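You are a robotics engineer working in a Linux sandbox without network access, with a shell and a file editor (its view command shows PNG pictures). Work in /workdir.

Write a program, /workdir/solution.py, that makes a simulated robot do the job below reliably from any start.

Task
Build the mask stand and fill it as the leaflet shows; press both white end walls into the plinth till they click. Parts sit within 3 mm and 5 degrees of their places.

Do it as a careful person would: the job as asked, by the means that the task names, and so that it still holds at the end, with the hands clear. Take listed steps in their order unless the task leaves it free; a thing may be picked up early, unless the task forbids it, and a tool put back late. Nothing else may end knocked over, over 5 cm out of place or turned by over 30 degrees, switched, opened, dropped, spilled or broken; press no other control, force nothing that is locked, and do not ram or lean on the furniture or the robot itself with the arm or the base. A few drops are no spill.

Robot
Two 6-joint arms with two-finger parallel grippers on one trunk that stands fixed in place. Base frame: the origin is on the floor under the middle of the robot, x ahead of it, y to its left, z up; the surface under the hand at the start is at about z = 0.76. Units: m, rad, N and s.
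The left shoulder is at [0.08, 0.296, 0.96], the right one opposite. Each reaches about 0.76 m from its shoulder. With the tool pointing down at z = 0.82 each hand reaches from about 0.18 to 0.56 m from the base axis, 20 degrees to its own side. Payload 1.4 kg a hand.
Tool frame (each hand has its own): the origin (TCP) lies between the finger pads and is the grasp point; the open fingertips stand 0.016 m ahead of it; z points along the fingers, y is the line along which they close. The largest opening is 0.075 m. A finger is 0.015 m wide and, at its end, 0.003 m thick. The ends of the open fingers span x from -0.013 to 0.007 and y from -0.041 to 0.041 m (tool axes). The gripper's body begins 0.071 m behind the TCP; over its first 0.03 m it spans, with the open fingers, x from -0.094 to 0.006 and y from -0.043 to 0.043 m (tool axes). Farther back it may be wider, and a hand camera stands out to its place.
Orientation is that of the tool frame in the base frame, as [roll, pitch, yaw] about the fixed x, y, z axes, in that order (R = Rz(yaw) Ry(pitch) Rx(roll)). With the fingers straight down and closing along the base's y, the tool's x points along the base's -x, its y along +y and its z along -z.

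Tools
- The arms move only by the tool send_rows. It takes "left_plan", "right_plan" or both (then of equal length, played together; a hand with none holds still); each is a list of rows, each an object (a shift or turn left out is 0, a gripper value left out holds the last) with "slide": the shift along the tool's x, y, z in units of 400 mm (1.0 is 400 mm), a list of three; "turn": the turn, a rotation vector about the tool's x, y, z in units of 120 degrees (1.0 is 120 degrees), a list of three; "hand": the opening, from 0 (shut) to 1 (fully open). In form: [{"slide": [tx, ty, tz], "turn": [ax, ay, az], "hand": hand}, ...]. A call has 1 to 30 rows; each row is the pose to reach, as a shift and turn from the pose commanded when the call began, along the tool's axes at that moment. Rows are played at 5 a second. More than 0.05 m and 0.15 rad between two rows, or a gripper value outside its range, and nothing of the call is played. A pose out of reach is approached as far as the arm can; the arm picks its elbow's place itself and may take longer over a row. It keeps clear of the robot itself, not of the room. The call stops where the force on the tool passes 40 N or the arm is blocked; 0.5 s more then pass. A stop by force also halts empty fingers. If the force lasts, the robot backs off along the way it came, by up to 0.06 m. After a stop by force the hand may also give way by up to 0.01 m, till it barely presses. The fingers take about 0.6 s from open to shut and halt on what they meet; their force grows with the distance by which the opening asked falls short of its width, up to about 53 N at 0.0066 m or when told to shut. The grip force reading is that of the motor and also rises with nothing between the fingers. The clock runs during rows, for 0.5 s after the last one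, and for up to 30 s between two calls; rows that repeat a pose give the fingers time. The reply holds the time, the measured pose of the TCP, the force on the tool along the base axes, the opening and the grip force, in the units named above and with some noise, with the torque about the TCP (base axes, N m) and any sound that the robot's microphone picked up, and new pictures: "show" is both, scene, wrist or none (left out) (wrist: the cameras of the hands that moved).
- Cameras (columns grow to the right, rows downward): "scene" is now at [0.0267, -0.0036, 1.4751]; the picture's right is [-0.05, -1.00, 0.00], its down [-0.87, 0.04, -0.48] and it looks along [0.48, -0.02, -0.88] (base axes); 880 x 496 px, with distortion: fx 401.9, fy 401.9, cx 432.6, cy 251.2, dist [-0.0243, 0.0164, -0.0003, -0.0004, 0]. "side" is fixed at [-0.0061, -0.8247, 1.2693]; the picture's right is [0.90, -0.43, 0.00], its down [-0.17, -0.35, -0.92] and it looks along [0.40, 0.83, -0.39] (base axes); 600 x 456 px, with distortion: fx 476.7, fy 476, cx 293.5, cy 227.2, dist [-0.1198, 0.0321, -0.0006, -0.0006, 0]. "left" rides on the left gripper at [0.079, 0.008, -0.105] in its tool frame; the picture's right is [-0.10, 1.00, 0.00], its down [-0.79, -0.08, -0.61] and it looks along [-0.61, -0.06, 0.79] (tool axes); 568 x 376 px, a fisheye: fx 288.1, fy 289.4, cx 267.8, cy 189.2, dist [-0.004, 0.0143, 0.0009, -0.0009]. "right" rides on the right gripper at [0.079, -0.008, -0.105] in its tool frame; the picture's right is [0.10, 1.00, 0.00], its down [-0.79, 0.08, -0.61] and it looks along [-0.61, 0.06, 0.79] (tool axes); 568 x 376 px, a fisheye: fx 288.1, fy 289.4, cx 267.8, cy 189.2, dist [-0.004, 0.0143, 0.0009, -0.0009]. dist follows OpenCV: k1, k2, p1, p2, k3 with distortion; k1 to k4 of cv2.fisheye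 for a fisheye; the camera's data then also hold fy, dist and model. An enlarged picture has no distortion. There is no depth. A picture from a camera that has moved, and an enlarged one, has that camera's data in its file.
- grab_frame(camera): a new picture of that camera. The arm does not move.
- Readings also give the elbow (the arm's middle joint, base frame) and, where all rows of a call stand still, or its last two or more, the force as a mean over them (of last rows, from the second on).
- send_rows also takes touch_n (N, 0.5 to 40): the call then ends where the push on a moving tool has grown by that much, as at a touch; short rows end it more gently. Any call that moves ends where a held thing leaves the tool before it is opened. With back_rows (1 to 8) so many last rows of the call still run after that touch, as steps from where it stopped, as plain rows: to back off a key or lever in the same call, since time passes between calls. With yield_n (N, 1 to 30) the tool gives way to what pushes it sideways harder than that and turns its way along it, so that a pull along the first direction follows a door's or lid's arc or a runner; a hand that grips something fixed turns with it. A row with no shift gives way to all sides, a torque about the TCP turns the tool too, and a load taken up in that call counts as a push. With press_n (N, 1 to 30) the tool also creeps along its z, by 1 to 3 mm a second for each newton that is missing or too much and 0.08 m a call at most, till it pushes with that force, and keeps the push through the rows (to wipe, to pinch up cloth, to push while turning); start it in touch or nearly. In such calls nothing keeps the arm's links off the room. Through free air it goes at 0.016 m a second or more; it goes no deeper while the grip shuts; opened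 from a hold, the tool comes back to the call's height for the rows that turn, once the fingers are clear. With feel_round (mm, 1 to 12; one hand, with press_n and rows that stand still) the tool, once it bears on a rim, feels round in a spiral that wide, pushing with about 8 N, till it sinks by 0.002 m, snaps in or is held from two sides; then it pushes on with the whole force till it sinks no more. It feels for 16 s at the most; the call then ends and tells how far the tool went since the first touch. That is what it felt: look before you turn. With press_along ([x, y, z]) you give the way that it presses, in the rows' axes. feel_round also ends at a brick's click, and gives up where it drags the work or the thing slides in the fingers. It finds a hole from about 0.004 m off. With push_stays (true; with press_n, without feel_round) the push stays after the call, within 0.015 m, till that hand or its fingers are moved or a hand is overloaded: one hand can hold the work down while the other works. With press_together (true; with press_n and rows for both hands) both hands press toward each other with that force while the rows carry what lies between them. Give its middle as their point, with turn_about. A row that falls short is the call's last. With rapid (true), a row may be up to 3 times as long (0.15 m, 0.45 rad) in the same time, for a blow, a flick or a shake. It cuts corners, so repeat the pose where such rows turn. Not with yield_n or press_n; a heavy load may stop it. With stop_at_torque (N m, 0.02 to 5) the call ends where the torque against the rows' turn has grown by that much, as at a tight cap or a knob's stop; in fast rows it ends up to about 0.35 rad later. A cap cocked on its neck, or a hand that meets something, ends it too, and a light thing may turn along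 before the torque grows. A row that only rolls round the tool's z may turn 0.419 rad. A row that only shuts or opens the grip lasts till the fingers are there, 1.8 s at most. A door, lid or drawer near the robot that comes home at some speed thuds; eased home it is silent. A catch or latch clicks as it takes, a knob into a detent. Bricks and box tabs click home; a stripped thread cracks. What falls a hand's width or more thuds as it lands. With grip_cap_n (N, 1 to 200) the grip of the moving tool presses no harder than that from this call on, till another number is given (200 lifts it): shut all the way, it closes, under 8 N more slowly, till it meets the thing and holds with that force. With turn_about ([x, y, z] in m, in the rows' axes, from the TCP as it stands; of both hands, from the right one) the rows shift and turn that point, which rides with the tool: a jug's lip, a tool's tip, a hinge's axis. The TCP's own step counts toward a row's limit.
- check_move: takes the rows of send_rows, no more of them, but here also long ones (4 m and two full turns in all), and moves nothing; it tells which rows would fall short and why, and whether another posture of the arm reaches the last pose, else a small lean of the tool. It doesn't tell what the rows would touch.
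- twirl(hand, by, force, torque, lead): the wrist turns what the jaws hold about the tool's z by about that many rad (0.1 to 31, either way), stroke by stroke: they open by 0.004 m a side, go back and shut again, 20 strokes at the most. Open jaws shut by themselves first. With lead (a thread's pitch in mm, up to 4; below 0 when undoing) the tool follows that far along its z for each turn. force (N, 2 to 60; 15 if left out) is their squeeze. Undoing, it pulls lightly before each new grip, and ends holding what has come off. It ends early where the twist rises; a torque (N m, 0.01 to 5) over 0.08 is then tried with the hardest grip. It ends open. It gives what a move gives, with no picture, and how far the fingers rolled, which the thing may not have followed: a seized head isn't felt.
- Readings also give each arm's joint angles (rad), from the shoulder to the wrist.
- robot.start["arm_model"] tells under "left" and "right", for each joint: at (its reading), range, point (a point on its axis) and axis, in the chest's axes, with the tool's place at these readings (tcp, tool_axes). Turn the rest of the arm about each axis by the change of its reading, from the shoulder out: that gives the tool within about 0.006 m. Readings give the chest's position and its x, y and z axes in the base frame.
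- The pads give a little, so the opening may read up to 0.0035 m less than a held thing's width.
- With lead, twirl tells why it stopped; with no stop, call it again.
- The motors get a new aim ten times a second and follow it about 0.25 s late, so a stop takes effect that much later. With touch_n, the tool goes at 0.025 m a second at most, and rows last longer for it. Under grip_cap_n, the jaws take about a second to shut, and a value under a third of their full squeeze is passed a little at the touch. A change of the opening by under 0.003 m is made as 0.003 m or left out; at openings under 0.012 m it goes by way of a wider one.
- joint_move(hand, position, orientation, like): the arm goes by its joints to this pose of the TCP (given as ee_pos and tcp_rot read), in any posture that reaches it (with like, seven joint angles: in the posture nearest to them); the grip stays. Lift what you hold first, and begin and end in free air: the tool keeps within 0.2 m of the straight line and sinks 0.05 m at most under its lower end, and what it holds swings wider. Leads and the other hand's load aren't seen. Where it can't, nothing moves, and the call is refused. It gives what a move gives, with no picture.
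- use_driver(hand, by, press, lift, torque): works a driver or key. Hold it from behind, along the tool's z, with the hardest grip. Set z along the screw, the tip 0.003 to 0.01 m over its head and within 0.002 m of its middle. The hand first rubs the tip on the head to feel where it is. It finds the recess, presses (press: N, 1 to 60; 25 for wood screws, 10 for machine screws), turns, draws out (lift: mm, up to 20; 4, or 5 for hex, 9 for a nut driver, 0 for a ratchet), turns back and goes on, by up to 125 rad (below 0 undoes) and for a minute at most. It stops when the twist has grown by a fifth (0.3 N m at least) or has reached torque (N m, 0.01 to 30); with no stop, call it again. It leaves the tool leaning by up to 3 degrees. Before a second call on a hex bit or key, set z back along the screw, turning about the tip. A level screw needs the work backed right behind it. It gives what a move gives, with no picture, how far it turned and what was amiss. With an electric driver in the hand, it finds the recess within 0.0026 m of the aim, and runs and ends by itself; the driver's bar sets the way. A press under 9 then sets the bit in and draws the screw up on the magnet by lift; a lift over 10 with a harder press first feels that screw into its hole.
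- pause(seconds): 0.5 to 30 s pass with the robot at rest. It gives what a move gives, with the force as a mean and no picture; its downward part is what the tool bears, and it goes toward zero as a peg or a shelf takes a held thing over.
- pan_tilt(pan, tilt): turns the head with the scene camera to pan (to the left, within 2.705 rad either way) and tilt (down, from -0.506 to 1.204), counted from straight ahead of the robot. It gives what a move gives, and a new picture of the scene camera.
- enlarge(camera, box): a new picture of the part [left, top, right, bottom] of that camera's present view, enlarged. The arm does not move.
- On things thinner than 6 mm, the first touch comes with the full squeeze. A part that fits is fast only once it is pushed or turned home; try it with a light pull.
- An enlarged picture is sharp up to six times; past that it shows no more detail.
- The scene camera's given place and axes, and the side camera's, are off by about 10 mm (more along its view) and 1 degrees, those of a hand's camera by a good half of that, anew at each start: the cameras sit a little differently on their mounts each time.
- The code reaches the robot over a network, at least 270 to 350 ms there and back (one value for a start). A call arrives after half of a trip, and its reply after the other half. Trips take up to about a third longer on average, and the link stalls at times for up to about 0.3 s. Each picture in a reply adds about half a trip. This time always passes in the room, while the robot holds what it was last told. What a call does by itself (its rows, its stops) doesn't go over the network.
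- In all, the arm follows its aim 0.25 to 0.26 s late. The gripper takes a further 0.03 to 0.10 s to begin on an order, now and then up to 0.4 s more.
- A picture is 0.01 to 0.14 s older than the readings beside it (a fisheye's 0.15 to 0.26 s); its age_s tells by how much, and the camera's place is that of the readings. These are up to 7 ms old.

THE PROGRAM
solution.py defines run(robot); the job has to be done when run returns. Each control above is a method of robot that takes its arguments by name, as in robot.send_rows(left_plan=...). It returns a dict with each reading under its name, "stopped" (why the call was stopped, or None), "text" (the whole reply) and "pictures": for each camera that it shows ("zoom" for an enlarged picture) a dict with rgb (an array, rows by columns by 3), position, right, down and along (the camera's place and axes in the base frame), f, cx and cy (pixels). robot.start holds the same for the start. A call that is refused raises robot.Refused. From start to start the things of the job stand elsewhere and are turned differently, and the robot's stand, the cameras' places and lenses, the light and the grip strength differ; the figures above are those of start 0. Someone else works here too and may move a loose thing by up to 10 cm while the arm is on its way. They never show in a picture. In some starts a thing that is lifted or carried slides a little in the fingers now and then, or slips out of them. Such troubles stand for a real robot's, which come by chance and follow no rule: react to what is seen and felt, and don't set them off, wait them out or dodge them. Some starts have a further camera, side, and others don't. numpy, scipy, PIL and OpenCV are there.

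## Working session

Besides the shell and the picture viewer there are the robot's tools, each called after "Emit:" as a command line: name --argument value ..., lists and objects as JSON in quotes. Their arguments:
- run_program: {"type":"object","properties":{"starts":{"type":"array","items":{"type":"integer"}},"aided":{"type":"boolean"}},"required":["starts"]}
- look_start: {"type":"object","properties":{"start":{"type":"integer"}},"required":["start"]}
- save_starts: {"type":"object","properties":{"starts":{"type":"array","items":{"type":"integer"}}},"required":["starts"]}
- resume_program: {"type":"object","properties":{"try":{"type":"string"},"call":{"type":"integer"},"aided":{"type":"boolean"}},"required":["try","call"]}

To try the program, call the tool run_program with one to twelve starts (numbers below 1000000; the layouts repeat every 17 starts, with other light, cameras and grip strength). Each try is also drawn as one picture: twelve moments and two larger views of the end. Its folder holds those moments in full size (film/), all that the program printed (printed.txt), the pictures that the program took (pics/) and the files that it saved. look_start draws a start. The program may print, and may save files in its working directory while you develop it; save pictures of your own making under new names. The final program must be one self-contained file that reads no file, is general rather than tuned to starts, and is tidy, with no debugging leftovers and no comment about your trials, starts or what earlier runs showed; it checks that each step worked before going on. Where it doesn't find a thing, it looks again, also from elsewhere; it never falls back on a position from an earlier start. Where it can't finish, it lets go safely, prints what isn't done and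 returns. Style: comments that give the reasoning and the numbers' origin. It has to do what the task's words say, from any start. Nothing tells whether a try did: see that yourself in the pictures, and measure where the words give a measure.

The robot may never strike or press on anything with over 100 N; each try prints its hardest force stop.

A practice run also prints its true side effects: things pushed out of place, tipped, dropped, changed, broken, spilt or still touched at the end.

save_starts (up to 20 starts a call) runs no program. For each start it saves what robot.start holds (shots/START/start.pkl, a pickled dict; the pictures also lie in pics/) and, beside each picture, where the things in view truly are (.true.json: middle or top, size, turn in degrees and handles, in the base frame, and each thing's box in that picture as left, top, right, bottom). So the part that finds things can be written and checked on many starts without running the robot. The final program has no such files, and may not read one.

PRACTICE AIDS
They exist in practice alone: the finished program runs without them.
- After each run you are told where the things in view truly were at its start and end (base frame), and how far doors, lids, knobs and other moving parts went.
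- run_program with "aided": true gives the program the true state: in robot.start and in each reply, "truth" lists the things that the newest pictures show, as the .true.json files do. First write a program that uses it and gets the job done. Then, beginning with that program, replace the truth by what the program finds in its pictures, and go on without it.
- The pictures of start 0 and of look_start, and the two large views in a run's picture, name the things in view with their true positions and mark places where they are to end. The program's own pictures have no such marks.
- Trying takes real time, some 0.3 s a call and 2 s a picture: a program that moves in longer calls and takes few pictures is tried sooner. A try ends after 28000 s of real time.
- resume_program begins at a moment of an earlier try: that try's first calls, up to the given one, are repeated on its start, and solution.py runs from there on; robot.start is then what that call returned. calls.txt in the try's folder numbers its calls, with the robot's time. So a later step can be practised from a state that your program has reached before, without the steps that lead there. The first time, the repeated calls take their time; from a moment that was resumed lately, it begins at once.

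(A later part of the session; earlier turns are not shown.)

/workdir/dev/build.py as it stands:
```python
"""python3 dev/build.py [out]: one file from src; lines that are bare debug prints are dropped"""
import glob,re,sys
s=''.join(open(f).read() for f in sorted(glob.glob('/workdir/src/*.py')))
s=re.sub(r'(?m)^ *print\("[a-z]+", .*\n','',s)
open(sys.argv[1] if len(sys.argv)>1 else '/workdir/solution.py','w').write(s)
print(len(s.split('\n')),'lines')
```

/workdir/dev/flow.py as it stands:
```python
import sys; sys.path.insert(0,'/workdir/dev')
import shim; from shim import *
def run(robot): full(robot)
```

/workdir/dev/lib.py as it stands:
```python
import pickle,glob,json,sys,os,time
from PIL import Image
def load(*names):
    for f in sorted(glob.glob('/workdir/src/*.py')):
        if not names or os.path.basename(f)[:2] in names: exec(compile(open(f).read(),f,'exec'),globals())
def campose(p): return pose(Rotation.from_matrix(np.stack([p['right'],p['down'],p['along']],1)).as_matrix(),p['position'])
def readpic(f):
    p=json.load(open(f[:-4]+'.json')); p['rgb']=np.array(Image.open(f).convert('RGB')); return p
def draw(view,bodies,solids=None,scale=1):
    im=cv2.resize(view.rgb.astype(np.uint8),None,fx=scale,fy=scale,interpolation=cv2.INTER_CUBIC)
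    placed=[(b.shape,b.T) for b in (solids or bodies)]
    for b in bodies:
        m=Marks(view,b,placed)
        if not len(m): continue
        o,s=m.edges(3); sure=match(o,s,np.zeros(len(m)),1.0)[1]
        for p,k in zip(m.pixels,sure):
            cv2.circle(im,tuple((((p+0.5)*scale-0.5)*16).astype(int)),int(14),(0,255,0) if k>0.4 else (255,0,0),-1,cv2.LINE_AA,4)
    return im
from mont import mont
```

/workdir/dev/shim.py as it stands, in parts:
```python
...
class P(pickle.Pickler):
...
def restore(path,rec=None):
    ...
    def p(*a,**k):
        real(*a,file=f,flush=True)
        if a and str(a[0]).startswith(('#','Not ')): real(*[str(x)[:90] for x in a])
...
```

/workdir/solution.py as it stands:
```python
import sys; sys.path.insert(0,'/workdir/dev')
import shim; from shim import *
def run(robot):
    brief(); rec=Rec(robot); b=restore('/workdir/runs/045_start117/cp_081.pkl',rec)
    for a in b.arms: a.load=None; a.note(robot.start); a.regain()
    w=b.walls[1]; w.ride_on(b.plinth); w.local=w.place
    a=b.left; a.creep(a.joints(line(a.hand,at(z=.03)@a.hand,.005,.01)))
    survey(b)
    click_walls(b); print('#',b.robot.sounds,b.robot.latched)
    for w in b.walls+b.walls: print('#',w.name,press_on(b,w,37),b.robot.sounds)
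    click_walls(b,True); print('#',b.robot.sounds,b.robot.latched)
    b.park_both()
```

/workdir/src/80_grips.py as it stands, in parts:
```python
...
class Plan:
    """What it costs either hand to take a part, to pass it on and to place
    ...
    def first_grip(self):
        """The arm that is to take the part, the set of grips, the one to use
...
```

```bash
cd /workdir/dev; cat > t53.py <<'E'
from shim import *
b=restore('/workdir/runs/045_start113/cp_551.pkl'); r=b.rail
t=time.process_time(); p=Plan(b,r); c=p.first_grip(); print(c[0].side,c[2][:3,3]/MM,c[2][:3,2],time.process_time()-t)
E
python3 t53.py; cat ../src/90_steps.py
```

```text
plan header rail 6.1
right [ -10.37 -111.8    -6.07] [0.62 0.   0.79] 9.582815367


# -------------------------------------------------------- taking and fitting

GENTLE_GRIP = 20  # N: neither crushes a bundle nor bends a panel edge to edge
TOLERANCE = 3 * MM  # as the task gives it


def reach_for(bench, arm, part, closing, opening):
    """Bring the open fingers round a part, correcting by the hand's camera."""
    bench.travel(arm, way_out(arm, part.T @ closing, opening, bench.obstacles(arm), 0.065),
                 opening)
    if not shows(bench.look(arm, [part], part.corners), part):
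        raise Trouble(f"the {part.name} is not where it was")
    # A part that lies flat is felt for with the fingertips on the floor.
    flat = abs(part.T[2, 0]) > 0.7 and not bench.holder(part)
    above = at(z=(part.shape.size[0] + 0.004) * flat)
    arm.glide(above @ part.T @ closing, 0.008)
    bench.look(arm, [part])
    for allowed in (0.6, 0.8, 1.2) if flat else (1.5,):
        if apart(arm.hand, above @ part.T @ closing)[0] > allowed * MM:
            arm.glide(above @ part.T @ closing)
    aim = at(z=-0.002) @ part.T @ closing
    for _ in range(3 * flat):
        arm.follow(arm.joints(line(arm.hand, aim, 0.002, 0.01)), tremor=1.5, free=False)
        short = gap(part.T @ closing, arm.hand)[2]
        print("floor", gap(part.T @ closing, arm.hand)[:3] / MM)
        if short < MM:
            break
        aim = at(z=-min(short, 0.005)) @ aim


def shut_on(bench, arm, part):
    """Shut the fingers on a part and make sure that they hold it."""
    gentle = part in bench.bundles or part in bench.panels and arm.width > 0.01
    for _ in range(2):
        with suppress(Trouble):  # a part that rocks may halt them
            arm.set_opening(0, grip_cap_n=GENTLE_GRIP if gentle else 200)
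            break
    arm.note(bench.robot.call("pause", seconds=0.8))
    if not arm.holds():
        raise Trouble(f"the fingers missed the {part.name}")
    arm.load, part.T = part, arm.hand @ inverse(arm.grip)


def draw_into_line(arm, part, hold, lean):
    """Tip a bundle into line with a leaning hand, 4 degrees at a time, and
    narrow the fingers as it comes. Shut at once, they would squirt it out."""
    angles = np.linspace(0, lean, abs(lean) // 4 + 1)
    for angle, T in [(angle, tipped(part, angle)) for angle in angles]:
        with suppress(Trouble):  # the robot may take its rocking for a loss
            arm.creep(arm.joints([T @ leaning(hold, lean - angle)]))
            arm.set_opening(span(part, lean - angle) + 6 * MM)
        part.T = T


def span(part, lean):
    """The opening that a leaning hand needs for a part, at a grip of middling depth."""
    return part.shape.size[0] + 0.045 * abs(lean * DEG)


def close_on(bench, arm, part, grips, hold):
    """Take a grip. The pads bring the part into their plane; within that, it
    stays as it was met."""
    off = gap(at(), inverse(part.T @ hold) @ arm.hand) * [1, 0, 1, 0, 1, 0]
    arm.width, arm.play_room = grips.width, grips.play
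    arm.grip = hold @ nudged(at(), off)
    shut_on(bench, arm, part)


def look_at_load(bench, arm):
    if not any(shows(bench.look(arm, overhead=arm.load.corners, loose=loose), arm.load, 0.6)
               for loose in (2, 8)):
        raise Trouble(f"the {arm.load.name} can't be seen in the hand")


def take(bench, part, arm, grips, hold, lean):
    closing = leaning(hold, lean)
    bench.park(bench.other(arm))
    opening = roomiest_opening(at(z=0.012 * (part.T[2, 2] < 0.7)) @ part.T @ closing,
                               span(part, lean) if lean else grips.width,
                               bench.obstacles(arm, [part]), grips.play)
    reach_for(bench, arm, part, closing, opening)
    part.origin = part.T
    if lean:
        draw_into_line(arm, part, hold, lean)
    close_on(bench, arm, part, grips, hold)
    if not bench.on_plinth(part):
        # 30 mm clears the 16 mm blocks that parts stand between.
        arm.glide(shifted(arm.hand, 0.03 * Z), 0.005, tremor=1.5)
    look_at_load(bench, arm)
    if apart(arm.grip, hold)[0] > 0.009 and not lean:
        set_down(bench, arm)
        raise Trouble(f"the {part.name} slid in the fingers")


def open_up(bench, arm):
    part, arm.load = arm.load, None
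    arm.set_opening(roomiest_opening(arm.hand, arm.width, bench.obstacles(arm, [part]),
                                     arm.play_room))


def let_go(bench, arm):
    if arm.load:
        open_up(bench, arm)
    away = way_out(arm, arm.hand, arm.opening, bench.obstacles(arm), 0.06)
    arm.creep(arm.joints(line(arm.hand, away, 0.006, 0.02)))


def set_down(bench, arm):
    """Lower the held part onto the spot that it was taken from, and let go."""
    arm.glide(at(z=-0.002) @ arm.load.origin @ arm.grip, 0.004, tremor=1.5, free=False)
    let_go(bench, arm)


def hand_over(bench, plan, giver, hold, meeting):
    part, taker = giver.load, bench.other(giver)
    lift_clear(bench, giver)
    print("handover", giver.side, meeting[:3, 3], meeting[:3, 2], hold[:3, 3] / MM)
    bench.park(taker)
    bench.travel(giver, meeting @ giver.grip)
    look_at_load(bench, giver)
    reach_for(bench, taker, part, hold, plan.fine.width + 2 * plan.fine.play)
    close_on(bench, taker, part, plan.fine, hold)
    let_go(bench, giver)
    bench.park(giver)
    look_at_load(bench, taker)


def foot_of(part, goal):
    """Where the two ends of a part's foot are, less where they should be."""
    ends = np.outer([-1, 1], Y) * part.shape.high[1]
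    return apply(inverse(goal) @ part.T, ends) - ends


def look_at_stand(bench, arm, loose=1):
    """See the held part and the stand together. Tells whether both showed."""
    points = np.vstack([arm.load.corners, bench.plinth.corners])
    for loose in (loose, 4):
        fit = bench.look(arm, [bench.plinth], points, loose)
        if shows(fit, arm.load) and shows(fit, bench.plinth):
            return True
    return False


def bring(bench, arm, way, touching=False):
    """Move the held part through poses that are given in the plinth's frame.
    The catch of a wall springs at a nudge of 1 N, so walls are touched softly."""
    hands = [arm.hand]
    for T in way:
        hands += line(hands[-1], bench.plinth.T @ T @ arm.grip, 0.002, 0.01)
    # On these short ways the elbow may be a little straighter than elsewhere.
    if arm.spare(hands).min() < -0.12:
        raise Trouble(f"the {arm.side} arm can't reach that far")
    if touching and arm.load not in bench.walls:
        arm.creep(arm.joints(hands[1:]))
    else:
        arm.follow(arm.joints(hands[1:]), tremor=1.5, free=not touching)


def line_up(bench, arm, T):
    """Hover with the part's foot as near to a pose as friction allows: each
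    settling lands within about a millimetre, so try a few."""
    for allowed in (0.4, 0.5, 0.6, 0.8, 1.0):
        bring(bench, arm, [T])
        miss = foot_of(arm.load, bench.plinth.T @ T)
        if abs(miss * [1, 0.6, 0]).max() < allowed * MM:
            break


def lift_clear(bench, arm):
    """If the held part is in the stand, draw it straight up and out."""
    part = arm.load
    now = inverse(bench.plinth.T) @ part.T
    rise = part.place[2, 3] + part.entry + 0.015 - now[2, 3]
    if bench.on_plinth(part) and rise > 0:
        bring(bench, arm, [at(z=rise) @ now], touching=True)


def enter(bench, arm):
    """Carry the held part to the stand and get its foot into the opening.

    A slot has only 0.5 mm of play. So a wall goes in with its nearer corner
    first and 6 mm short of the slot's end. That corner is swept across the
    slot till it drops in, slides up to the end, and the wall is set upright.
    """
    part, end = arm.load, 0
    if part in bench.walls:
        along = (bench.plinth.T @ part.place)[:3, 1]
        end = -np.sign(along @ (bench.plinth.T[:3, 3] - arm.chain.shoulder))
    corner = at(y=end * part.shape.high[1])

    def lowered(depth, across=0, short=6, tilt=6):
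        return (part.place @ at(across * MM, -end * short * MM, part.mouth - depth * MM)
                @ corner @ spin(X, -end * tilt * DEG) @ inverse(corner))

    def foot():
        return foot_of(part, bench.plinth.T @ lowered(0, 0, 0, 0))

    def look(loose=1):
        if not look_at_stand(bench, arm, loose):
            raise Trouble(f"the {part.name} and the plinth can't both be seen")

    lift_clear(bench, arm)
    bench.travel(arm, bench.plinth.T @ at(z=part.entry + 0.02) @ part.place @ arm.grip)
    look(loose=3)
    # The straighter the elbow, the more the hand's height scatters.
    hover = np.interp(arm.q[2], (0.6, 1.5), (7, 3))
    dip = [lowered(-hover), lowered(hover + 3)]
    if end:
        # A corner that bears on the plinth skids the way that the arm yields;
        # friction holds back about 40 % of that.
        yields = arm.bend(Z, (part.T @ corner)[:3, 3])[1]
        skid = 0.6 * yields @ part.T[:3, 0] / yields[2]
        side = np.copysign(1.5, skid)
        dip = [lowered(-hover, -side), lowered(2, -side - 2 * skid),
               lowered(10, 2 * side - 10 * skid)]
        print("skid", round(skid, 2), round(hover))
    bring(bench, arm, [at(z=part.entry - part.mouth + 0.002) @ dip[0]])
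    # Should the pictures mislead, later attempts aim a little to each side.
    for aside in ((0, 0), (0, 0), (0, 0), (1, 0), (-1, 0), (0, 1), (0, -1), (2, 0), (-2, 0)):
        way = np.array(dip) @ at(*np.array(aside) * MM)
        look()
        line_up(bench, arm, way[0])
        bring(bench, arm, way[1:], touching=True)
        print("dip", foot().ravel() / MM)
        if foot()[:, 2].min() < -0.002:
            # The arm is soft, so it may have to aim well past the slot's end.
            for past in (3, 7, 11):
                if end * foot()[:, 1].mean() < -MM:
                    bring(bench, arm, [lowered(10, short=-past)], touching=True)
            bring(bench, arm, [lowered(10, 0, -3, 0), lowered(10, 0, 0, 0)], touching=True)
            look()
            print("in", foot().ravel() / MM)
            # A panel that is further off than half its groove's width has missed it.
            if foot()[:, 2].max() < -0.003 and (part not in bench.panels
                                                or abs(foot()[:, 0]).max() < 2.6 * MM):
                return
        bring(bench, arm, [at(z=0.003) @ dip[0]], touching=True)
        if not end and bench.robot.latched < 2:
            raise Trouble(f"the {part.name} has sprung a wall's catch")
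    raise Trouble(f"the {part.name} does not go in")


def descend(bench, arm):
    """Lower the held part in stages, so that a jam or a slide in the fingers
    is noticed before the soft arm pushes hard. The hand trails its aim on the
    way down, so each stage aims lower by what the last one fell short."""
    part, lag = arm.load, 0.0
    # Walls are pressed the last bit of the way; bundles are first centred.
    end = at(z=part.drop + 3 * MM * (part in bench.walls + bench.bundles)) @ part.place

    def height():
        return foot_of(part, bench.plinth.T @ end)[:, 2].mean()

    for _ in range(12):
        if height() < 2 * MM + lag / 3:
            return
        aim = max(height() - 0.028, 0) - lag
        bring(bench, arm, [at(z=aim) @ end], touching=True)
        lag = max(height() - aim, 0)
        look_at_stand(bench, arm)
        print("stage", round(aim / MM), round(lag / MM, 1), foot_of(part, bench.plinth.T @ part.place).ravel() / MM)
        if lag > 0.014:
            break
    if height() > 7 * MM:
        raise Trouble(f"the {part.name} jams")


def misfit(bench, part, views):
    """Fit a part that rests in the stand. Tells how far its middle is off its
    place and how it is turned, in the plinth's axes; None if it doesn't show."""
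    cameras = [view.camera for view in views if view.camera is not bench.head]
    priors = [Prior(camera, camera.T, 1, 0.3) for camera in cameras]
    # A bundle stands flat on the plinth; the rest sit in close fits.
    freedom = np.array([(1, 1, 0.1), (0.1, 0.1, 0.5)] if part in bench.bundles
                       else [(0.4, 0.4, 1), (0.5, 0.2, 0.2)])
    for spread in (3 * freedom, 8 * freedom, [8, 4]):
        part.T = bench.plinth.T @ part.place
        fit = Fit(views, bench.things, bench.things, cameras + [bench.plinth, part],
                  priors + [bench.prior(bench.plinth, 0.5),
                            Prior(part, part.place, *spread, bench.plinth)], 100)
        print("seat", part.name, "%d %.2f" % fit.support(part), gap(part.place, inverse(bench.plinth.T) @ part.T) / np.repeat([MM, DEG], 3))
        if shows(fit, part, 0.6):
            middle = at(*part.shape.middle)
            return gap(part.place @ middle, inverse(bench.plinth.T) @ part.T @ middle)
    return None


def within(miss, far, turned):
    return np.linalg.norm(miss[:3]) < far and np.linalg.norm(miss[3:]) < turned


def centre(bench, arm):
    """A bundle has play all round, so only the hand can put it right. It may
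    rock as it is let go, so it is measured with the fingers open. If it is
    off, it is lifted by 2 mm, where nothing drags on it, and moved."""
    part, aim = arm.load, arm.load.place
    for allowed in (1.0, 1.0, 1.3, 1.3, 1.6, np.inf):
        line_up(bench, arm, at(z=0.002) @ aim)
        bring(bench, arm, [at(z=-0.004) @ aim], touching=True)
        open_up(bench, arm)
        miss = misfit(bench, part, [bench.stand_view(part)])
        if miss is None or within(miss, allowed * MM, 2 * allowed * DEG):
            return
        # Part of each miss is chance, so only 70 % of it is made up for.
        aim = nudged(aim, -0.7 * miss * [1, 1, 0, 0, 0, 1])
        shut_on(bench, arm, part)


def check_seat(bench, arm, part, allowed):
    """Measure from two sides how a part sits that has just been let go. If
    it is off by more than allowed, it counts as loose again."""
    near = bench.hand_view(arm)
    bench.locate_hand(arm, near)
    bench.park(arm)
    miss = misfit(bench, part, [near, bench.stand_view(part)])
    if miss is None or not within(miss, allowed, 3.5 * DEG):
        part.ride_on(None)
        raise Trouble(f"the {part.name} does not sit in its place")
    if part not in bench.bundles:
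        part.local = part.place  # close fits are truer than the pictures


def get_hold(bench, part, failures):
    """Have the part in a hand that can place it. A grip in which it has
    failed twice is changed, if the other hand can take over."""
    plan = Plan(bench, part, failures)
    arm = bench.holder(part)
    if arm and failures >= 2 and (meeting := plan.meeting(arm)):
        hand_over(bench, plan, arm, *meeting)
    if not arm:
        if bench.on_plinth(part):
            plan.places = [(place, drop) for place, drop in plan.places if not part.either_way
                           or (bench.plinth.T @ place)[:3, 0] @ part.T[:3, 0] > 0]
        take(bench, part, *plan.first_grip())
    for _ in range(3):
        arm = bench.holder(part)
        # The true grip is a little off the planned one, so be more lenient now.
        costs = plan.placing(arm, arm.grip[None], least_gap=-MM, margin=0.03)
        if costs.min() < np.inf and arm.width == plan.fine.width:
            part.place, part.drop = plan.places[costs.argmin()]
            print("drop", part.drop)
            return arm
        if not (meeting := plan.meeting(arm)):
            break
        hand_over(bench, plan, arm, *meeting)
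    raise Trouble(f"no hand gets a good grip on the {part.name}")


def install(bench, part, failures):
    survey(bench)
    if part.T is None or bench.plinth.T is None:
        raise Trouble(f"the {part.name} or the plinth is not to be seen")
    if part in bench.bundles and not bench.holder(part):
        stand_up(bench, part)
    arm = get_hold(bench, part, failures)
    if (abs(foot_of(part, bench.plinth.T @ part.place)) > (0.008, 0.02, part.mouth - 0.003)).any():
        enter(bench, arm)
    descend(bench, arm)
    # The pictures measure to about a millimetre, so first leave that in hand.
    allowed = TOLERANCE - MM * (failures < 2)
    if part in bench.walls:
        # It is left standing on its catch, up to 3 mm high, to be pressed later.
        allowed += 3 * MM
    elif part in bench.bundles:
        centre(bench, arm)
    part.ride_on(bench.plinth)
    part.local = part.place
    let_go(bench, arm)
    check_seat(bench, arm, part, allowed)
```

```bash
cd /workdir; cat src/99_run.py src/87_fingertips.py
```

```text
# ------------------------------------------------------------------ the job

ATTEMPTS = 6  # for each part


def recover(bench, arm):
    """After a mishap: note if the load has left the hand, and free the fingers."""
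    arm.note(bench.robot.call("pause", seconds=1.0))
    if arm.adrift:
        arm.regain()
    if arm.load and not arm.holds():
        arm.load.T, arm.load = None, None
    if not arm.load:
        arm.set_opening(min(arm.opening + 0.012, arm.WIDEST))
    elif bench.plinth.T is not None:
        lift_clear(bench, arm)


def attempt(bench, action, *arguments):
    """Try an action. If it goes wrong, make both arms safe and tell why."""
    try:
        action(bench, *arguments)
    except Trouble as trouble:
        print("trouble", trouble)
        for arm in bench.arms:
            with suppress(Trouble):
                recover(bench, arm)
        return trouble
    return None


def build(bench):
    get_ready(bench)
    # Lying bundles are stood up first, while there are no walls yet to knock.
    attempt(bench, survey)
    for part in bench.bundles:
        attempt(bench, stand_up, part)
    for step in bench.steps:
        failures = Counter()

        def urgency(part):
            """Within a step the order is free. A difficult part waits its
            turn, unless it is in a hand or left in the others' way."""
            return not bench.holder(part), failures[part] - 3 * bench.on_plinth(part)

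        while todo := [part for part in step if not part.carrier]:
            part = min(todo, key=urgency)
            if trouble := attempt(bench, install, part, failures[part]):
                failures[part] += 1
                if step is not bench.walls:
                    attempt(bench, click_walls)
                if failures[part] == ATTEMPTS:
                    raise trouble
        # A catch that is sprung later on gets more tries after each step. In
        # case a pop went unheard, both walls get one more press at the end.
        trouble = attempt(bench, click_walls, step is bench.steps[-1])
        if trouble and any(wall.click_force == np.inf for wall in bench.walls):
            raise trouble


def run(robot):
    bench = Bench(robot)
    try:
        build(bench)
    except Trouble as trouble:
        print(f"Not finished: {trouble}.")
    for arm in bench.arms:
        with suppress(Trouble):
            if arm.load:
                bench.travel(arm, at(z=0.025) @ arm.load.origin @ arm.grip)
                set_down(bench, arm)
    with suppress(Trouble):
        bench.park_both()
    for part in bench.parts:
        if not part.carrier:
            print(f"Not done: the {part.name} is not in its place.")
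    if bench.robot.latched < 2:
        print("Not done: not both walls were heard to click and stay so.")


# --------------------------------------------- working with the fingertips

# The shut fingers in the tool's frame: they stand 2 mm further out than open
# ones, and are 5 mm thick together at their end and a third more for each
# millimetre behind it.
SHUT_FINGERS = np.vstack([FINGER_SIDE + 2 * MM * Z + np.outer(
    side * (2.5 * MM + (16 * MM - FINGER_SIDE[:, 2]) / 6), Y) for side in (-1, 1)])
TIP = np.array([1.5, 0, 18]) * MM
HARDEST_PRESS = 37  # N as the arm reads it; the robot stops at 40


def shows(fit, thing, share=0.5):
    count, found = fit.support(thing)
    return count >= 25 and found >= share


def touching(turns, spot, normal, among=True):
    """Poses of the hand, so turned, that have their fingertips over a spot and
    just touch the plane through it. Only some points of the fingers may count."""
    heights = (SHUT_FINGERS - TIP) @ turns[:, :3, :3].transpose(0, 2, 1) @ normal
    hands = turns.copy()
    hands[:, :3, 3] = (spot - turns[:, :3, :3] @ TIP
                       - np.outer(np.where(among, heights, 0).min(1), normal))
    return hands


def choose_finger(bench, wall):
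    """The free arm that can best press on a wall, and its hand's pose. Off the
    middle it takes up to twice the force, so the notch is the best place."""
    ways = []
    for y, z, along, yaws in ((0, 120, 8, (0, 180)), (-28, 130, 15, range(0, 360, 45)),
                              (28, 130, 15, range(0, 360, 45))):
        leans = np.array(list(product(along * np.arange(-2, 3), range(-45, 46, 15), yaws)))
        hands = wall.T @ touching(np.array([spin(X, a) @ spin(Y, b) @ spin(Z, c) @ DOWN
                                            for a, b, c in leans * DEG]),
                                  np.array([0, y, z]) * MM, Z)
        for arm in (arm for arm in bench.arms if not arm.load):
            obstacles = bench.obstacles(arm, [wall], parked=True)
            # The farther out an arm has to reach, the softer it is.
            costs = (abs(y) / 10 + (leans[:, 0] / 1.5 / along) ** 2 + (leans[:, 1] / 25) ** 2
                     + np.linalg.norm(wall.T[:2, 3] - arm.chain.shoulder[:2]) / 0.05 + sum(
                         awkwardness(arm, at(z=z) @ hands, 0, obstacles) for z in (0.002, 0.03)))
            ways += [(cost, arm, hand) for cost, hand in zip(costs, hands) if cost < np.inf]
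    if not ways:
        raise Trouble(f"no hand can press on the {wall.name}")
    return min(ways, key=lambda way: way[0])[1:]


def press_down(bench, arm, most):
    """Press straight down, 4 N harder each time, till a click is heard or the
    hand reads the most that is allowed. Returns the force that was reached."""
    rest, (turns, give) = arm.q + arm.sag, arm.bend(-Z, apply(arm.hand, TIP))
    heard = len(bench.robot.sounds)
    # What the aim leads by, in newtons; up to a third of that is lost on the way.
    lead, felt, longest = 0, 0, min(1.5 * most, 0.19 / np.linalg.norm(give))
    while felt < most - 1.5 and lead < longest and "snap" not in bench.robot.sounds[heard:]:
        more = 4 if lead else 12
        if (lead + more) * turns[1] > 0.19:
            # A shoulder that trails by more counts as blocked, and is stopped
            # half a second later. If a click is owing, the rest comes at once.
            if bench.robot.latched == 2:
                break
            more = np.inf
        more = min(more, most - felt, longest - lead + 0.1)
        try:
            arm.play(rest + np.outer(lead + more * np.array([0.5, 1, 1, 1, 1]), turns))
        except Trouble:
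            arm.regain()
            lead, felt = 0, felt + 0.8 * more
            break
        lead, felt = lead + more, np.linalg.norm(arm.reply[arm.side + "_contact_force"])
        print("push", arm.side, round(lead), round(felt))
    arm.play(rest + np.outer(np.linspace(lead, 0, 5)[1:], turns))
    return felt


def press_on(bench, wall, most):
    """Press on a wall with shut fingers. Returns the force that was reached."""
    if wall.T is None:
        raise Trouble("the plinth is not to be seen")
    arm, hand = choose_finger(bench, wall)
    spot = inverse(wall.T) @ hand
    bench.park(bench.other(arm))
    bench.travel(arm, at(z=0.025) @ hand, 0)
    bench.look(arm, [bench.plinth, wall], np.vstack([wall.corners, bench.plinth.corners]))
    # The fingers settle 6 mm over the wall's top, and creep down from there.
    hover = at(z=wall.shape.high[2] + 0.006 - apply(spot, TIP)[2]) @ wall.T @ spot
    for allowed in (0.7, 1.0, 1.3):
        arm.glide(hover, 0.005)
        if np.linalg.norm(gap(hover, arm.hand)[:2]) < allowed * MM:
            break
    arm.creep(arm.joints(line(arm.hand, at(z=-0.003) @ wall.T @ spot, 0.002, 0.01)))
    print("touch", arm.side, apply(spot, TIP) / MM, spot[:3, 2], gap(wall.T @ spot, arm.hand)[:3] / MM)
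    resting = arm.hand
    force = press_down(bench, arm, most)
    arm.creep(arm.joints(line(resting, at(z=0.025) @ resting, 0.005, 0.01)))
    print("again", wall.name, arm.side[0], force)
    return force


def click_walls(bench, anyway=False):
    """See to it that both walls have clicked and stay so.

    A nudge at a wall's top can spring its catch. That is heard but can't be
    seen, so after a pop both walls are in doubt. A wall is cleared by a click;
    or, as a click may go unheard, by staying silent under a much harder press
    than it took at first.
    """
    robot, doubtful = bench.robot, bench.walls
    if robot.latched == 2 and not anyway:
        return
    # While one hand is full, the other may be too far off to succeed.
    for attempt in range(2 if any(arm.load for arm in bench.arms) else 6):
        for wall in doubtful:
            robot.sounds.clear()
            ample, force = min(wall.click_force + 8, HARDEST_PRESS - 4), 0
            try:
                force = press_on(bench, wall, HARDEST_PRESS if attempt else ample + 3)
            except Trouble as trouble:
                print("trouble", trouble)
                with suppress(Trouble):
                    survey(bench)
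            if "snap" in robot.sounds and wall.click_force == np.inf:
                wall.click_force = force or HARDEST_PRESS
            if "pop" in robot.sounds:
                doubtful = bench.walls
            firm = attempt and force > ample and wall.click_force < np.inf
            if robot.sounds[-1] == "snap" if robot.sounds else firm:
                doubtful = [other for other in doubtful if other is not wall]
            if robot.latched == 2 and (attempt or not anyway):
                return
        if robot.latched == 2 or not doubtful:
            robot.latched = 2
            return
    raise Trouble("the walls don't both click")


def lying(bench, part):
    """The board's far edge, the pose of a lying bundle as seen from there,
    and the two lower corners of its foot, the nearer one first. Top and foot
    are alike, so the side towards the board is taken for the foot."""
    edge, middle = bench.board.T @ at(BOARD.high[0]), at(*part.shape.middle)
    T = max((inverse(edge) @ part.T @ middle @ flip @ inverse(middle)
             for flip in [at()] + [spin(axis, np.pi) for axis in (X, Y, Z)]),
            key=lambda T: T[0, 2] - T[2, 0] + T[0, 0] + T[2, 2])
    part.T = edge @ T
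    corners = apply(T, part.shape.high * [[1, -1, 0], [1, 1, 0]])
    return edge, T, corners[np.argsort(corners[:, 0])]


# A stroke of the fingers: the spot on a bundle's side where they bear and that
# side's normal, the poses that the bundle goes through, and the force in each.
Stroke = namedtuple("Stroke", "spot normal poses forces")
CLAMP = 4  # N, several times its weight, keeps a bundle between edge and fingers


def shove(bench, part):
    """The stroke that lays a bundle square to the board's far edge and just
    beyond it. Where the leaflet leaves no room, it goes sideways instead."""
    edge, T, corners = lying(bench, part)
    long, yaw = part.shape.high[1], heading(T[:3, 1]) - 90 * DEG
    # A bar that is pushed near one end turns about the far third of its length.
    pivot = np.array([0.3, 0.7]) @ corners
    ahead = max(0.008 - pivot[0], 0)
    goal = at(ahead) @ turned_about(pivot, Z, -yaw) @ T
    lever = long ** 2 / 3 * yaw / max(goal[0, 3] - T[0, 3], MM)
    spot, normal = np.clip(lever, 0.02 - long, long - 0.02) * Y, -Z
    leaflet = bench.leaflet
    if leaflet.T is not None and Boxes.riding(edge @ goal, part.shape.bounds).clearance(
            Boxes.riding(leaflet.T, LEAFLET.bounds))[0] < 0.003:
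        sheet, own = (apply(inverse(edge), thing.corners)[:, 1] for thing in (leaflet, part))
        side = np.copysign(1, own.mean() - sheet.mean())  # the leaflet's nearer end
        far = min((side * sheet).max() + 0.012 - (side * own).min(), 0.09)
        goal = T @ at(y=side * far)
        spot, normal = part.shape.middle - side * long * Y, -side * Y
    poses = edge @ np.array([T] + line(T, goal, 0.003, 0.03))
    return Stroke(spot, normal, poses, np.zeros((len(poses), 3)))


def tip_up(bench, part):
    """The stroke that draws a bundle's foot square against the board's edge
    and tips it over that, to 75 degrees at first."""
    edge, T, corners = lying(bench, part)
    rise, yaw = np.arcsin(T[2, 2]), heading(T[:3, 1]) - 90 * DEG
    slide = max(corners[0, 0] - BOARD_THICK * MM * np.tan(rise), 0)
    poses = [T] + line(T, at(-slide) @ T, 0.003, 1)
    poses += [turned_about(corners[0] - slide * X, Z, -angle) @ poses[-1]
              for angle in np.linspace(0, yaw, int(abs(yaw) / 0.02) + 2)[1:]]
    tipping = [spin(Y, -angle) @ poses[-1] for angle in np.linspace(0, 75 * DEG - rise, 30)]
    sizes = CLAMP * np.r_[np.zeros(len(poses)), np.linspace(0, 1, 5), np.ones(30)]
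    poses = np.array(poses + tipping[:1] * 5 + tipping)
    spot = part.shape.high[2] * Z - MM * X
    towards = -unit((poses @ at(*spot))[:, :3, 3] * [1, 0, 1]) @ edge[:3, :3].T
    return Stroke(spot, Z, edge @ poses, sizes[:, None] * towards)


def next_stroke(bench, part):
    _, T, corners = lying(bench, part)
    print("lying", corners.ravel() / MM, T[:3, 2])
    on_board = corners[0, 0] < 0 and corners[0, 2] > -BOARD_THICK * MM / 2
    return shove if on_board or abs(T[0, 1]) > np.sin(16 * DEG) else tip_up


def stroking(part, stroke, T, turns):
    """The poses of the hand, so turned, while the bundle is in a pose."""
    turns = inverse(T) @ turns
    beside = ((SHUT_FINGERS - TIP) @ turns[:, 0, :3].T).T + stroke.spot[0] > part.shape.low[0]
    return T @ touching(turns, stroke.spot, stroke.normal, beside)


def choose_stroker(bench, part, stroke):
    """The arm for a stroke, and how its hand is turned throughout. It has to
    lean forward to reach, but the less its fingers overhang the better. They
    may brush the leaflet, which is light enough to give way."""
    found, first = [], stroke.poses[0]
    body = np.vstack([HAND_BODY, HAND_CAMERA])
    for arm in bench.arms:
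        bearing = heading(first[:3, 3] - arm.chain.shoulder)
        turns = np.array([spin(Z, bearing + swing * DEG) @ spin(Y, -tilt * DEG)
                          @ spin(Z, yaw * DEG) @ DOWN for swing, tilt, yaw in product(
                              range(-40, 41, 20), range(0, 61, 5), range(-90, 91, 30))])
        obstacles = bench.obstacles(arm, [part], parked=True)
        firm = bench.obstacles(arm, [part, bench.leaflet], parked=True)
        hands = stroking(part, stroke, first, turns)
        overhang = ((inverse(first) @ hands @ at(*TIP))[:, :3, 3] - stroke.spot) @ stroke.normal
        costs = (overhang / 0.007) ** 2 + awkwardness(arm, at(z=0.03) @ hands, 0, obstacles)
        for T in stroke.poses[np.linspace(0, len(stroke.poses) - 1, 5).astype(int)]:
            can = np.isfinite(costs)
            if can.any():
                hands = stroking(part, stroke, T, turns[can])
                room = Boxes.riding(hands, body).clearance(Boxes.riding(T, part.shape.bounds))
                costs[can] += np.where(room > 0.006, (
                    awkwardness(arm, hands, 0, firm, -MM, 0.02)
                    + awkwardness(arm, hands, 0, obstacles, -0.012, 0.02)) / 4, np.inf)
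        found.append((costs.min(), arm, turns[costs.argmin()]))
    cost, arm, turn = min(found, key=lambda way: way[0])
    print("stroker", arm.side, "%.1f" % cost, turn[:3, 2], turn[:3, 0])
    if cost == np.inf:
        raise Trouble(f"no hand can get at the lying {part.name}")
    return arm, turn[None]


def size_up(bench, arm, part):
    """Fit a bundle that is being tipped, and may be ten degrees off. Its foot
    bears on the board's edge, so it can only turn about that and slide on it."""
    views = [bench.hand_view(arm), bench.head_view(part.corners, 30)]
    hand = Prior(arm.camera, arm.camera.T, 2, 0.5)
    for deg, tries in ((7, 300), (2, 60)):
        T = lying(bench, part)[1]
        x, _, z = apply(inverse(T), T[1, 3] * Y)
        part.T = part.T @ at(z=z)
        fit = Fit(views, bench.things, bench.things, [part, arm.camera],
                  [hand, Prior(part, part.T, (2, 2, 0.3), (0.3, deg, 1), about=at(x))], tries)
    print("sized", "%d %.2f" % fit.support(part))
    return shows(fit, part, 0.65)


def set_upright(bench, arm, part, aim):
    """Go on tipping by sight, from the joints' present aim. The bundle will
    stand up to 13 mm over the edge. It falls back from 4 degrees outward, and
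    also on the rebound from 1 degree inward; so it is left a degree short."""
    for _ in range(5):
        if not size_up(bench, arm, part):
            return
        edge, T, corners = lying(bench, part)
        short = np.arctan2(T[0, 2], T[2, 2]) - DEG
        tip = apply(inverse(edge) @ arm.hand, TIP)
        print("short", round(short / DEG, 1), corners.ravel() / MM, apply(inverse(T), tip) / MM)
        if not 1.5 * DEG < abs(short) < 45 * DEG:
            return
        short *= 0.85  # it goes easier towards the end
        turns = [spin(Y, -angle) for angle in np.linspace(0, short, int(abs(short) / 0.03) + 3)]
        q = arm.joints([shifted(arm.hand, edge[:3, :3] @ (apply(R, tip) - tip)) for R in turns])
        arm.creep(aim + q - q[0], aim)
        aim, part.T = aim + q[-1] - q[0], edge @ turns[-1] @ T


def make_stroke(bench, part):
    kind = next_stroke(bench, part)
    arm, turn = choose_stroker(bench, part, kind(bench, part))

    def ready():
        """The stroke as things now stand, and a pose 4 mm short of its start."""
        stroke = kind(bench, part)
        start = stroking(part, stroke, part.T, turn)[0]
        return stroke, shifted(start, 0.004 * part.T[:3, :3] @ stroke.normal)

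    bench.park(bench.other(arm))
    bench.travel(arm, way_out(arm, ready()[1], 0, bench.obstacles(arm), 0.045), 0)
    if not shows(bench.look(arm, [part], part.corners), part):
        raise Trouble(f"the {part.name} is not where it was")
    if next_stroke(bench, part) is not kind:
        return
    stroke, start = ready()
    for allowed in (1.5, 2, 3):
        arm.glide(start, 0.005)
        print("start", gap(start, arm.hand)[:3] / MM)
        if apart(arm.hand, start)[0] < allowed * MM:
            break
    hands = np.vstack([stroking(part, stroke, T, turn) for T in stroke.poses])
    q = arm.joints(hands) + arm.bend(stroke.forces, apply(arm.hand, TIP))[0]
    arm.creep(q)
    print("end", gap(hands[-1], arm.hand)[:3] / MM)
    part.T = stroke.poses[-1]
    # Fingers that have slipped off have sprung away by their lead.
    if kind is tip_up and apart(hands[-1], arm.hand)[0] < 0.018:
        set_upright(bench, arm, part, q[-1])
    clear = shifted(arm.hand, 0.01 * part.T[:3, :3] @ stroke.normal)
    arm.creep(arm.joints([arm.hand] * 2 + line(arm.hand, clear, 0.001, 1)))
    arm.creep(arm.joints(line(clear, way_out(arm, clear, 0, bench.obstacles(arm), 0.035), 0.005, 1)))
    part.T = None
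    survey(bench)
    identify(bench, bench.leaflet, bench.head_view())


def stand_up(bench, part):
    """A bundle that lies flat is too big for the fingers. It is stood up
    against the 10 mm step at the board's far edge."""
    for _ in range(6):
        if part.T is not None and part.T[2, 2] < 0.7:
            make_stroke(bench, part)
    if part.T is None or part.T[2, 2] < 0.7:
        raise Trouble(f"the {part.name} does not stand up")
```

```bash
cd /workdir; echo 045_start113/cp_551.pkl > dev/resume.txt; cp dev/flow.py solution.py; ls runs | tail -20; tail -3 runs/045_start113/calls.txt; sed -n 549,553p runs/045_start113/calls.txt | cut -c1-200
```

```text
044_start116
044_start117
044_start134
045_start103
045_start104
045_start105
045_start108
045_start109
045_start111
045_start112
045_start113
045_start115
045_start116
045_start117
045_start134
046_start117
047_start117
048_start117
049_start117
050_start117
554 1444.5 s send_rows
555 1446.3 s pause
556 1447.7 s send_rows
549 1437.0 s send_rows
550 1438.8 s pause
551 1440.3 s send_rows
552 1440.7 s enlarge
553 1443.0 s pause
```

Emit:
resume_program --try "045_start113" --call 551

```text
start 113: the program ran to its end; ended at 1671 s after 83 calls; force stops 0; side effects: none; picture: runs/051_start113/film.png
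truly, at the start (base frame, m): green panel middle [0.4, 0.168, 0.794], turned -90.0 degrees; orange panel middle [0.455, 0.168, 0.8], turned -90.0 degrees; blue panel middle [0.51, 0.168, 0.806], turned -90.0 degrees; yellow mask bundle middle [0.576, 0.219, 0.813], turned 97.0 degrees; blue mask bundle middle [0.637, 0.165, 0.817], turned -90.0 degrees; header rail middle [0.698, -0.184, 0.773], turned 106.0 degrees; grooved end wall middle [0.455, -0.26, 0.836], turned -90.0 degrees; grooved end wall middle [0.455, -0.345, 0.836], turned -90.0 degrees; wet wipe pack middle [0.434, 0.438, 0.785], turned -40.0 degrees; mask stand plinth middle [0.475, -0.08, 0.782], turned -90.0 degrees; travel wipe sachet middle [0.453, 0.488, 0.815], turned -78.0 degrees; grey parts board middle [0.515, -0.07, 0.773], turned -90.0 degrees
truly, at the end (base frame, m): green panel middle [0.429, -0.08, 0.816], turned -91.0 degrees; orange panel middle [0.475, -0.08, 0.822], turned -91.0 degrees; blue panel middle [0.523, -0.08, 0.828], turned -91.0 degrees; yellow mask bundle middle [0.452, -0.079, 0.835], turned 89.0 degrees; blue mask bundle middle [0.501, -0.08, 0.839], turned -90.0 degrees; header rail middle [0.476, -0.08, 0.911], turned 89.0 degrees; grooved end wall middle [0.477, 0.018, 0.844], turned -91.0 degrees; grooved end wall middle [0.475, -0.178, 0.844], turned -90.0 degrees; travel wipe sachet middle [0.453, 0.488, 0.815], turned -78.0 degrees; wet wipe pack middle [0.434, 0.438, 0.785], turned -40.0 degrees; travel wipe sachet middle [0.383, 0.616, 0.766], turned -126.0 degrees; travel wipe sachet middle [0.403, 0.647, 0.778], turned -114.0 degrees; wet wipe pack middle [0.514, 0.509, 0.785], turned -37.0 degrees; wet wipe pack middle [0.602, 0.459, 0.836],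 turned -7.0 degrees; wet wipe pack middle [0.597, 0.598, 0.834], turned -165.0 degrees; wet wipe pack middle [0.564, 0.606, 0.785], turned -33.0 degrees
truly, parts that move: kitchen scale tare button slides from 0 (shut) to 2 (open) mm: -0 at the start, -0 to -0 on the way, -0 at the end
# end t=1671 real=174 calls=634
```

```bash
cd /workdir; python3 dev/build.py; python3 -c "import solution"; grep -n "print(" solution.py
```

```text
2720 lines
2707:        print(f"Not finished: {trouble}.")
2717:            print(f"Not done: the {part.name} is not in its place.")
2719:        print("Not done: not both walls were heard to click and stay so.")
```

Emit:
run_program --starts '[136]'

```text
start 136: the program ran to its end; ended at 1479 s after 577 calls; force stops 0; side effects: none; picture: runs/052_start136/film.png
truly, at the start (base frame, m): green panel middle [0.25, 0.218, 0.794], turned -90.0 degrees; orange panel middle [0.305, 0.217, 0.8], turned -90.0 degrees; blue panel middle [0.36, 0.217, 0.806], turned -90.0 degrees; yellow mask bundle middle [0.453, 0.19, 0.813], turned -103.0 degrees; blue mask bundle middle [0.566, 0.182, 0.776], turned -90.0 degrees; header rail middle [0.511, -0.326, 0.793], turned -16.0 degrees; grooved end wall middle [0.305, -0.21, 0.836], turned -90.0 degrees; grooved end wall middle [0.321, -0.294, 0.836], turned -87.0 degrees; mask stand plinth middle [0.325, -0.03, 0.782], turned -90.0 degrees; grey parts board middle [0.365, -0.02, 0.773], turned -90.0 degrees; wet wipe pack middle [0.284, 0.488, 0.785], turned -40.0 degrees; wet wipe pack middle [0.452, 0.509, 0.836], turned -7.0 degrees; travel wipe sachet middle [0.303, 0.538, 0.815], turned -78.0 degrees; wet wipe pack middle [0.558, 0.462, 0.785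], turned -4.0 degrees; wet wipe pack middle [0.364, 0.559, 0.785], turned -37.0 degrees; wet wipe pack middle [0.542, 0.565, 0.876], turned -88.0 degrees
truly, at the end (base frame, m): green panel middle [0.278, -0.031, 0.816], turned -90.0 degrees; orange panel middle [0.324, -0.031, 0.822], turned -90.0 degrees; blue panel middle [0.372, -0.031, 0.828], turned -90.0 degrees; yellow mask bundle middle [0.301, -0.03, 0.835], turned -90.0 degrees; blue mask bundle middle [0.348, -0.03, 0.839], turned -90.0 degrees; header rail middle [0.325, -0.031, 0.911], turned 90.0 degrees; grooved end wall middle [0.325, -0.128, 0.844], turned -90.0 degrees; grooved end wall middle [0.325, 0.068, 0.844], turned -90.0 degrees; travel wipe sachet middle [0.303, 0.538, 0.815], turned -78.0 degrees; wet wipe pack middle [0.284, 0.488, 0.785], turned -40.0 degrees; wet wipe pack middle [0.452, 0.509, 0.836], turned -7.0 degrees; wet wipe pack middle [0.364, 0.559, 0.785], turned -37.0 degrees; wet wipe pack middle [0.447, 0.648, 0.834], turned -165.0 degrees; wet wipe pack middle [0.542, 0.565, 0.876], turned -88.0 degrees; travel wipe sachet middle [0.233, 0.666, 0.766], turned -126.0 degrees; travel wipe sachet middle [0.253, 0.697, 0.778], turned -114.0 degrees
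truly, parts that move: kitchen scale tare button slides from 0 (shut) to 2 (open) mm: -0 at the start, -0 to -0 on the way, -0 at the end
```

```bash
cd /workdir; cp solution.py dev/single_v1.py; cp dev/flow.py solution.py
```

```text
(no output)
```

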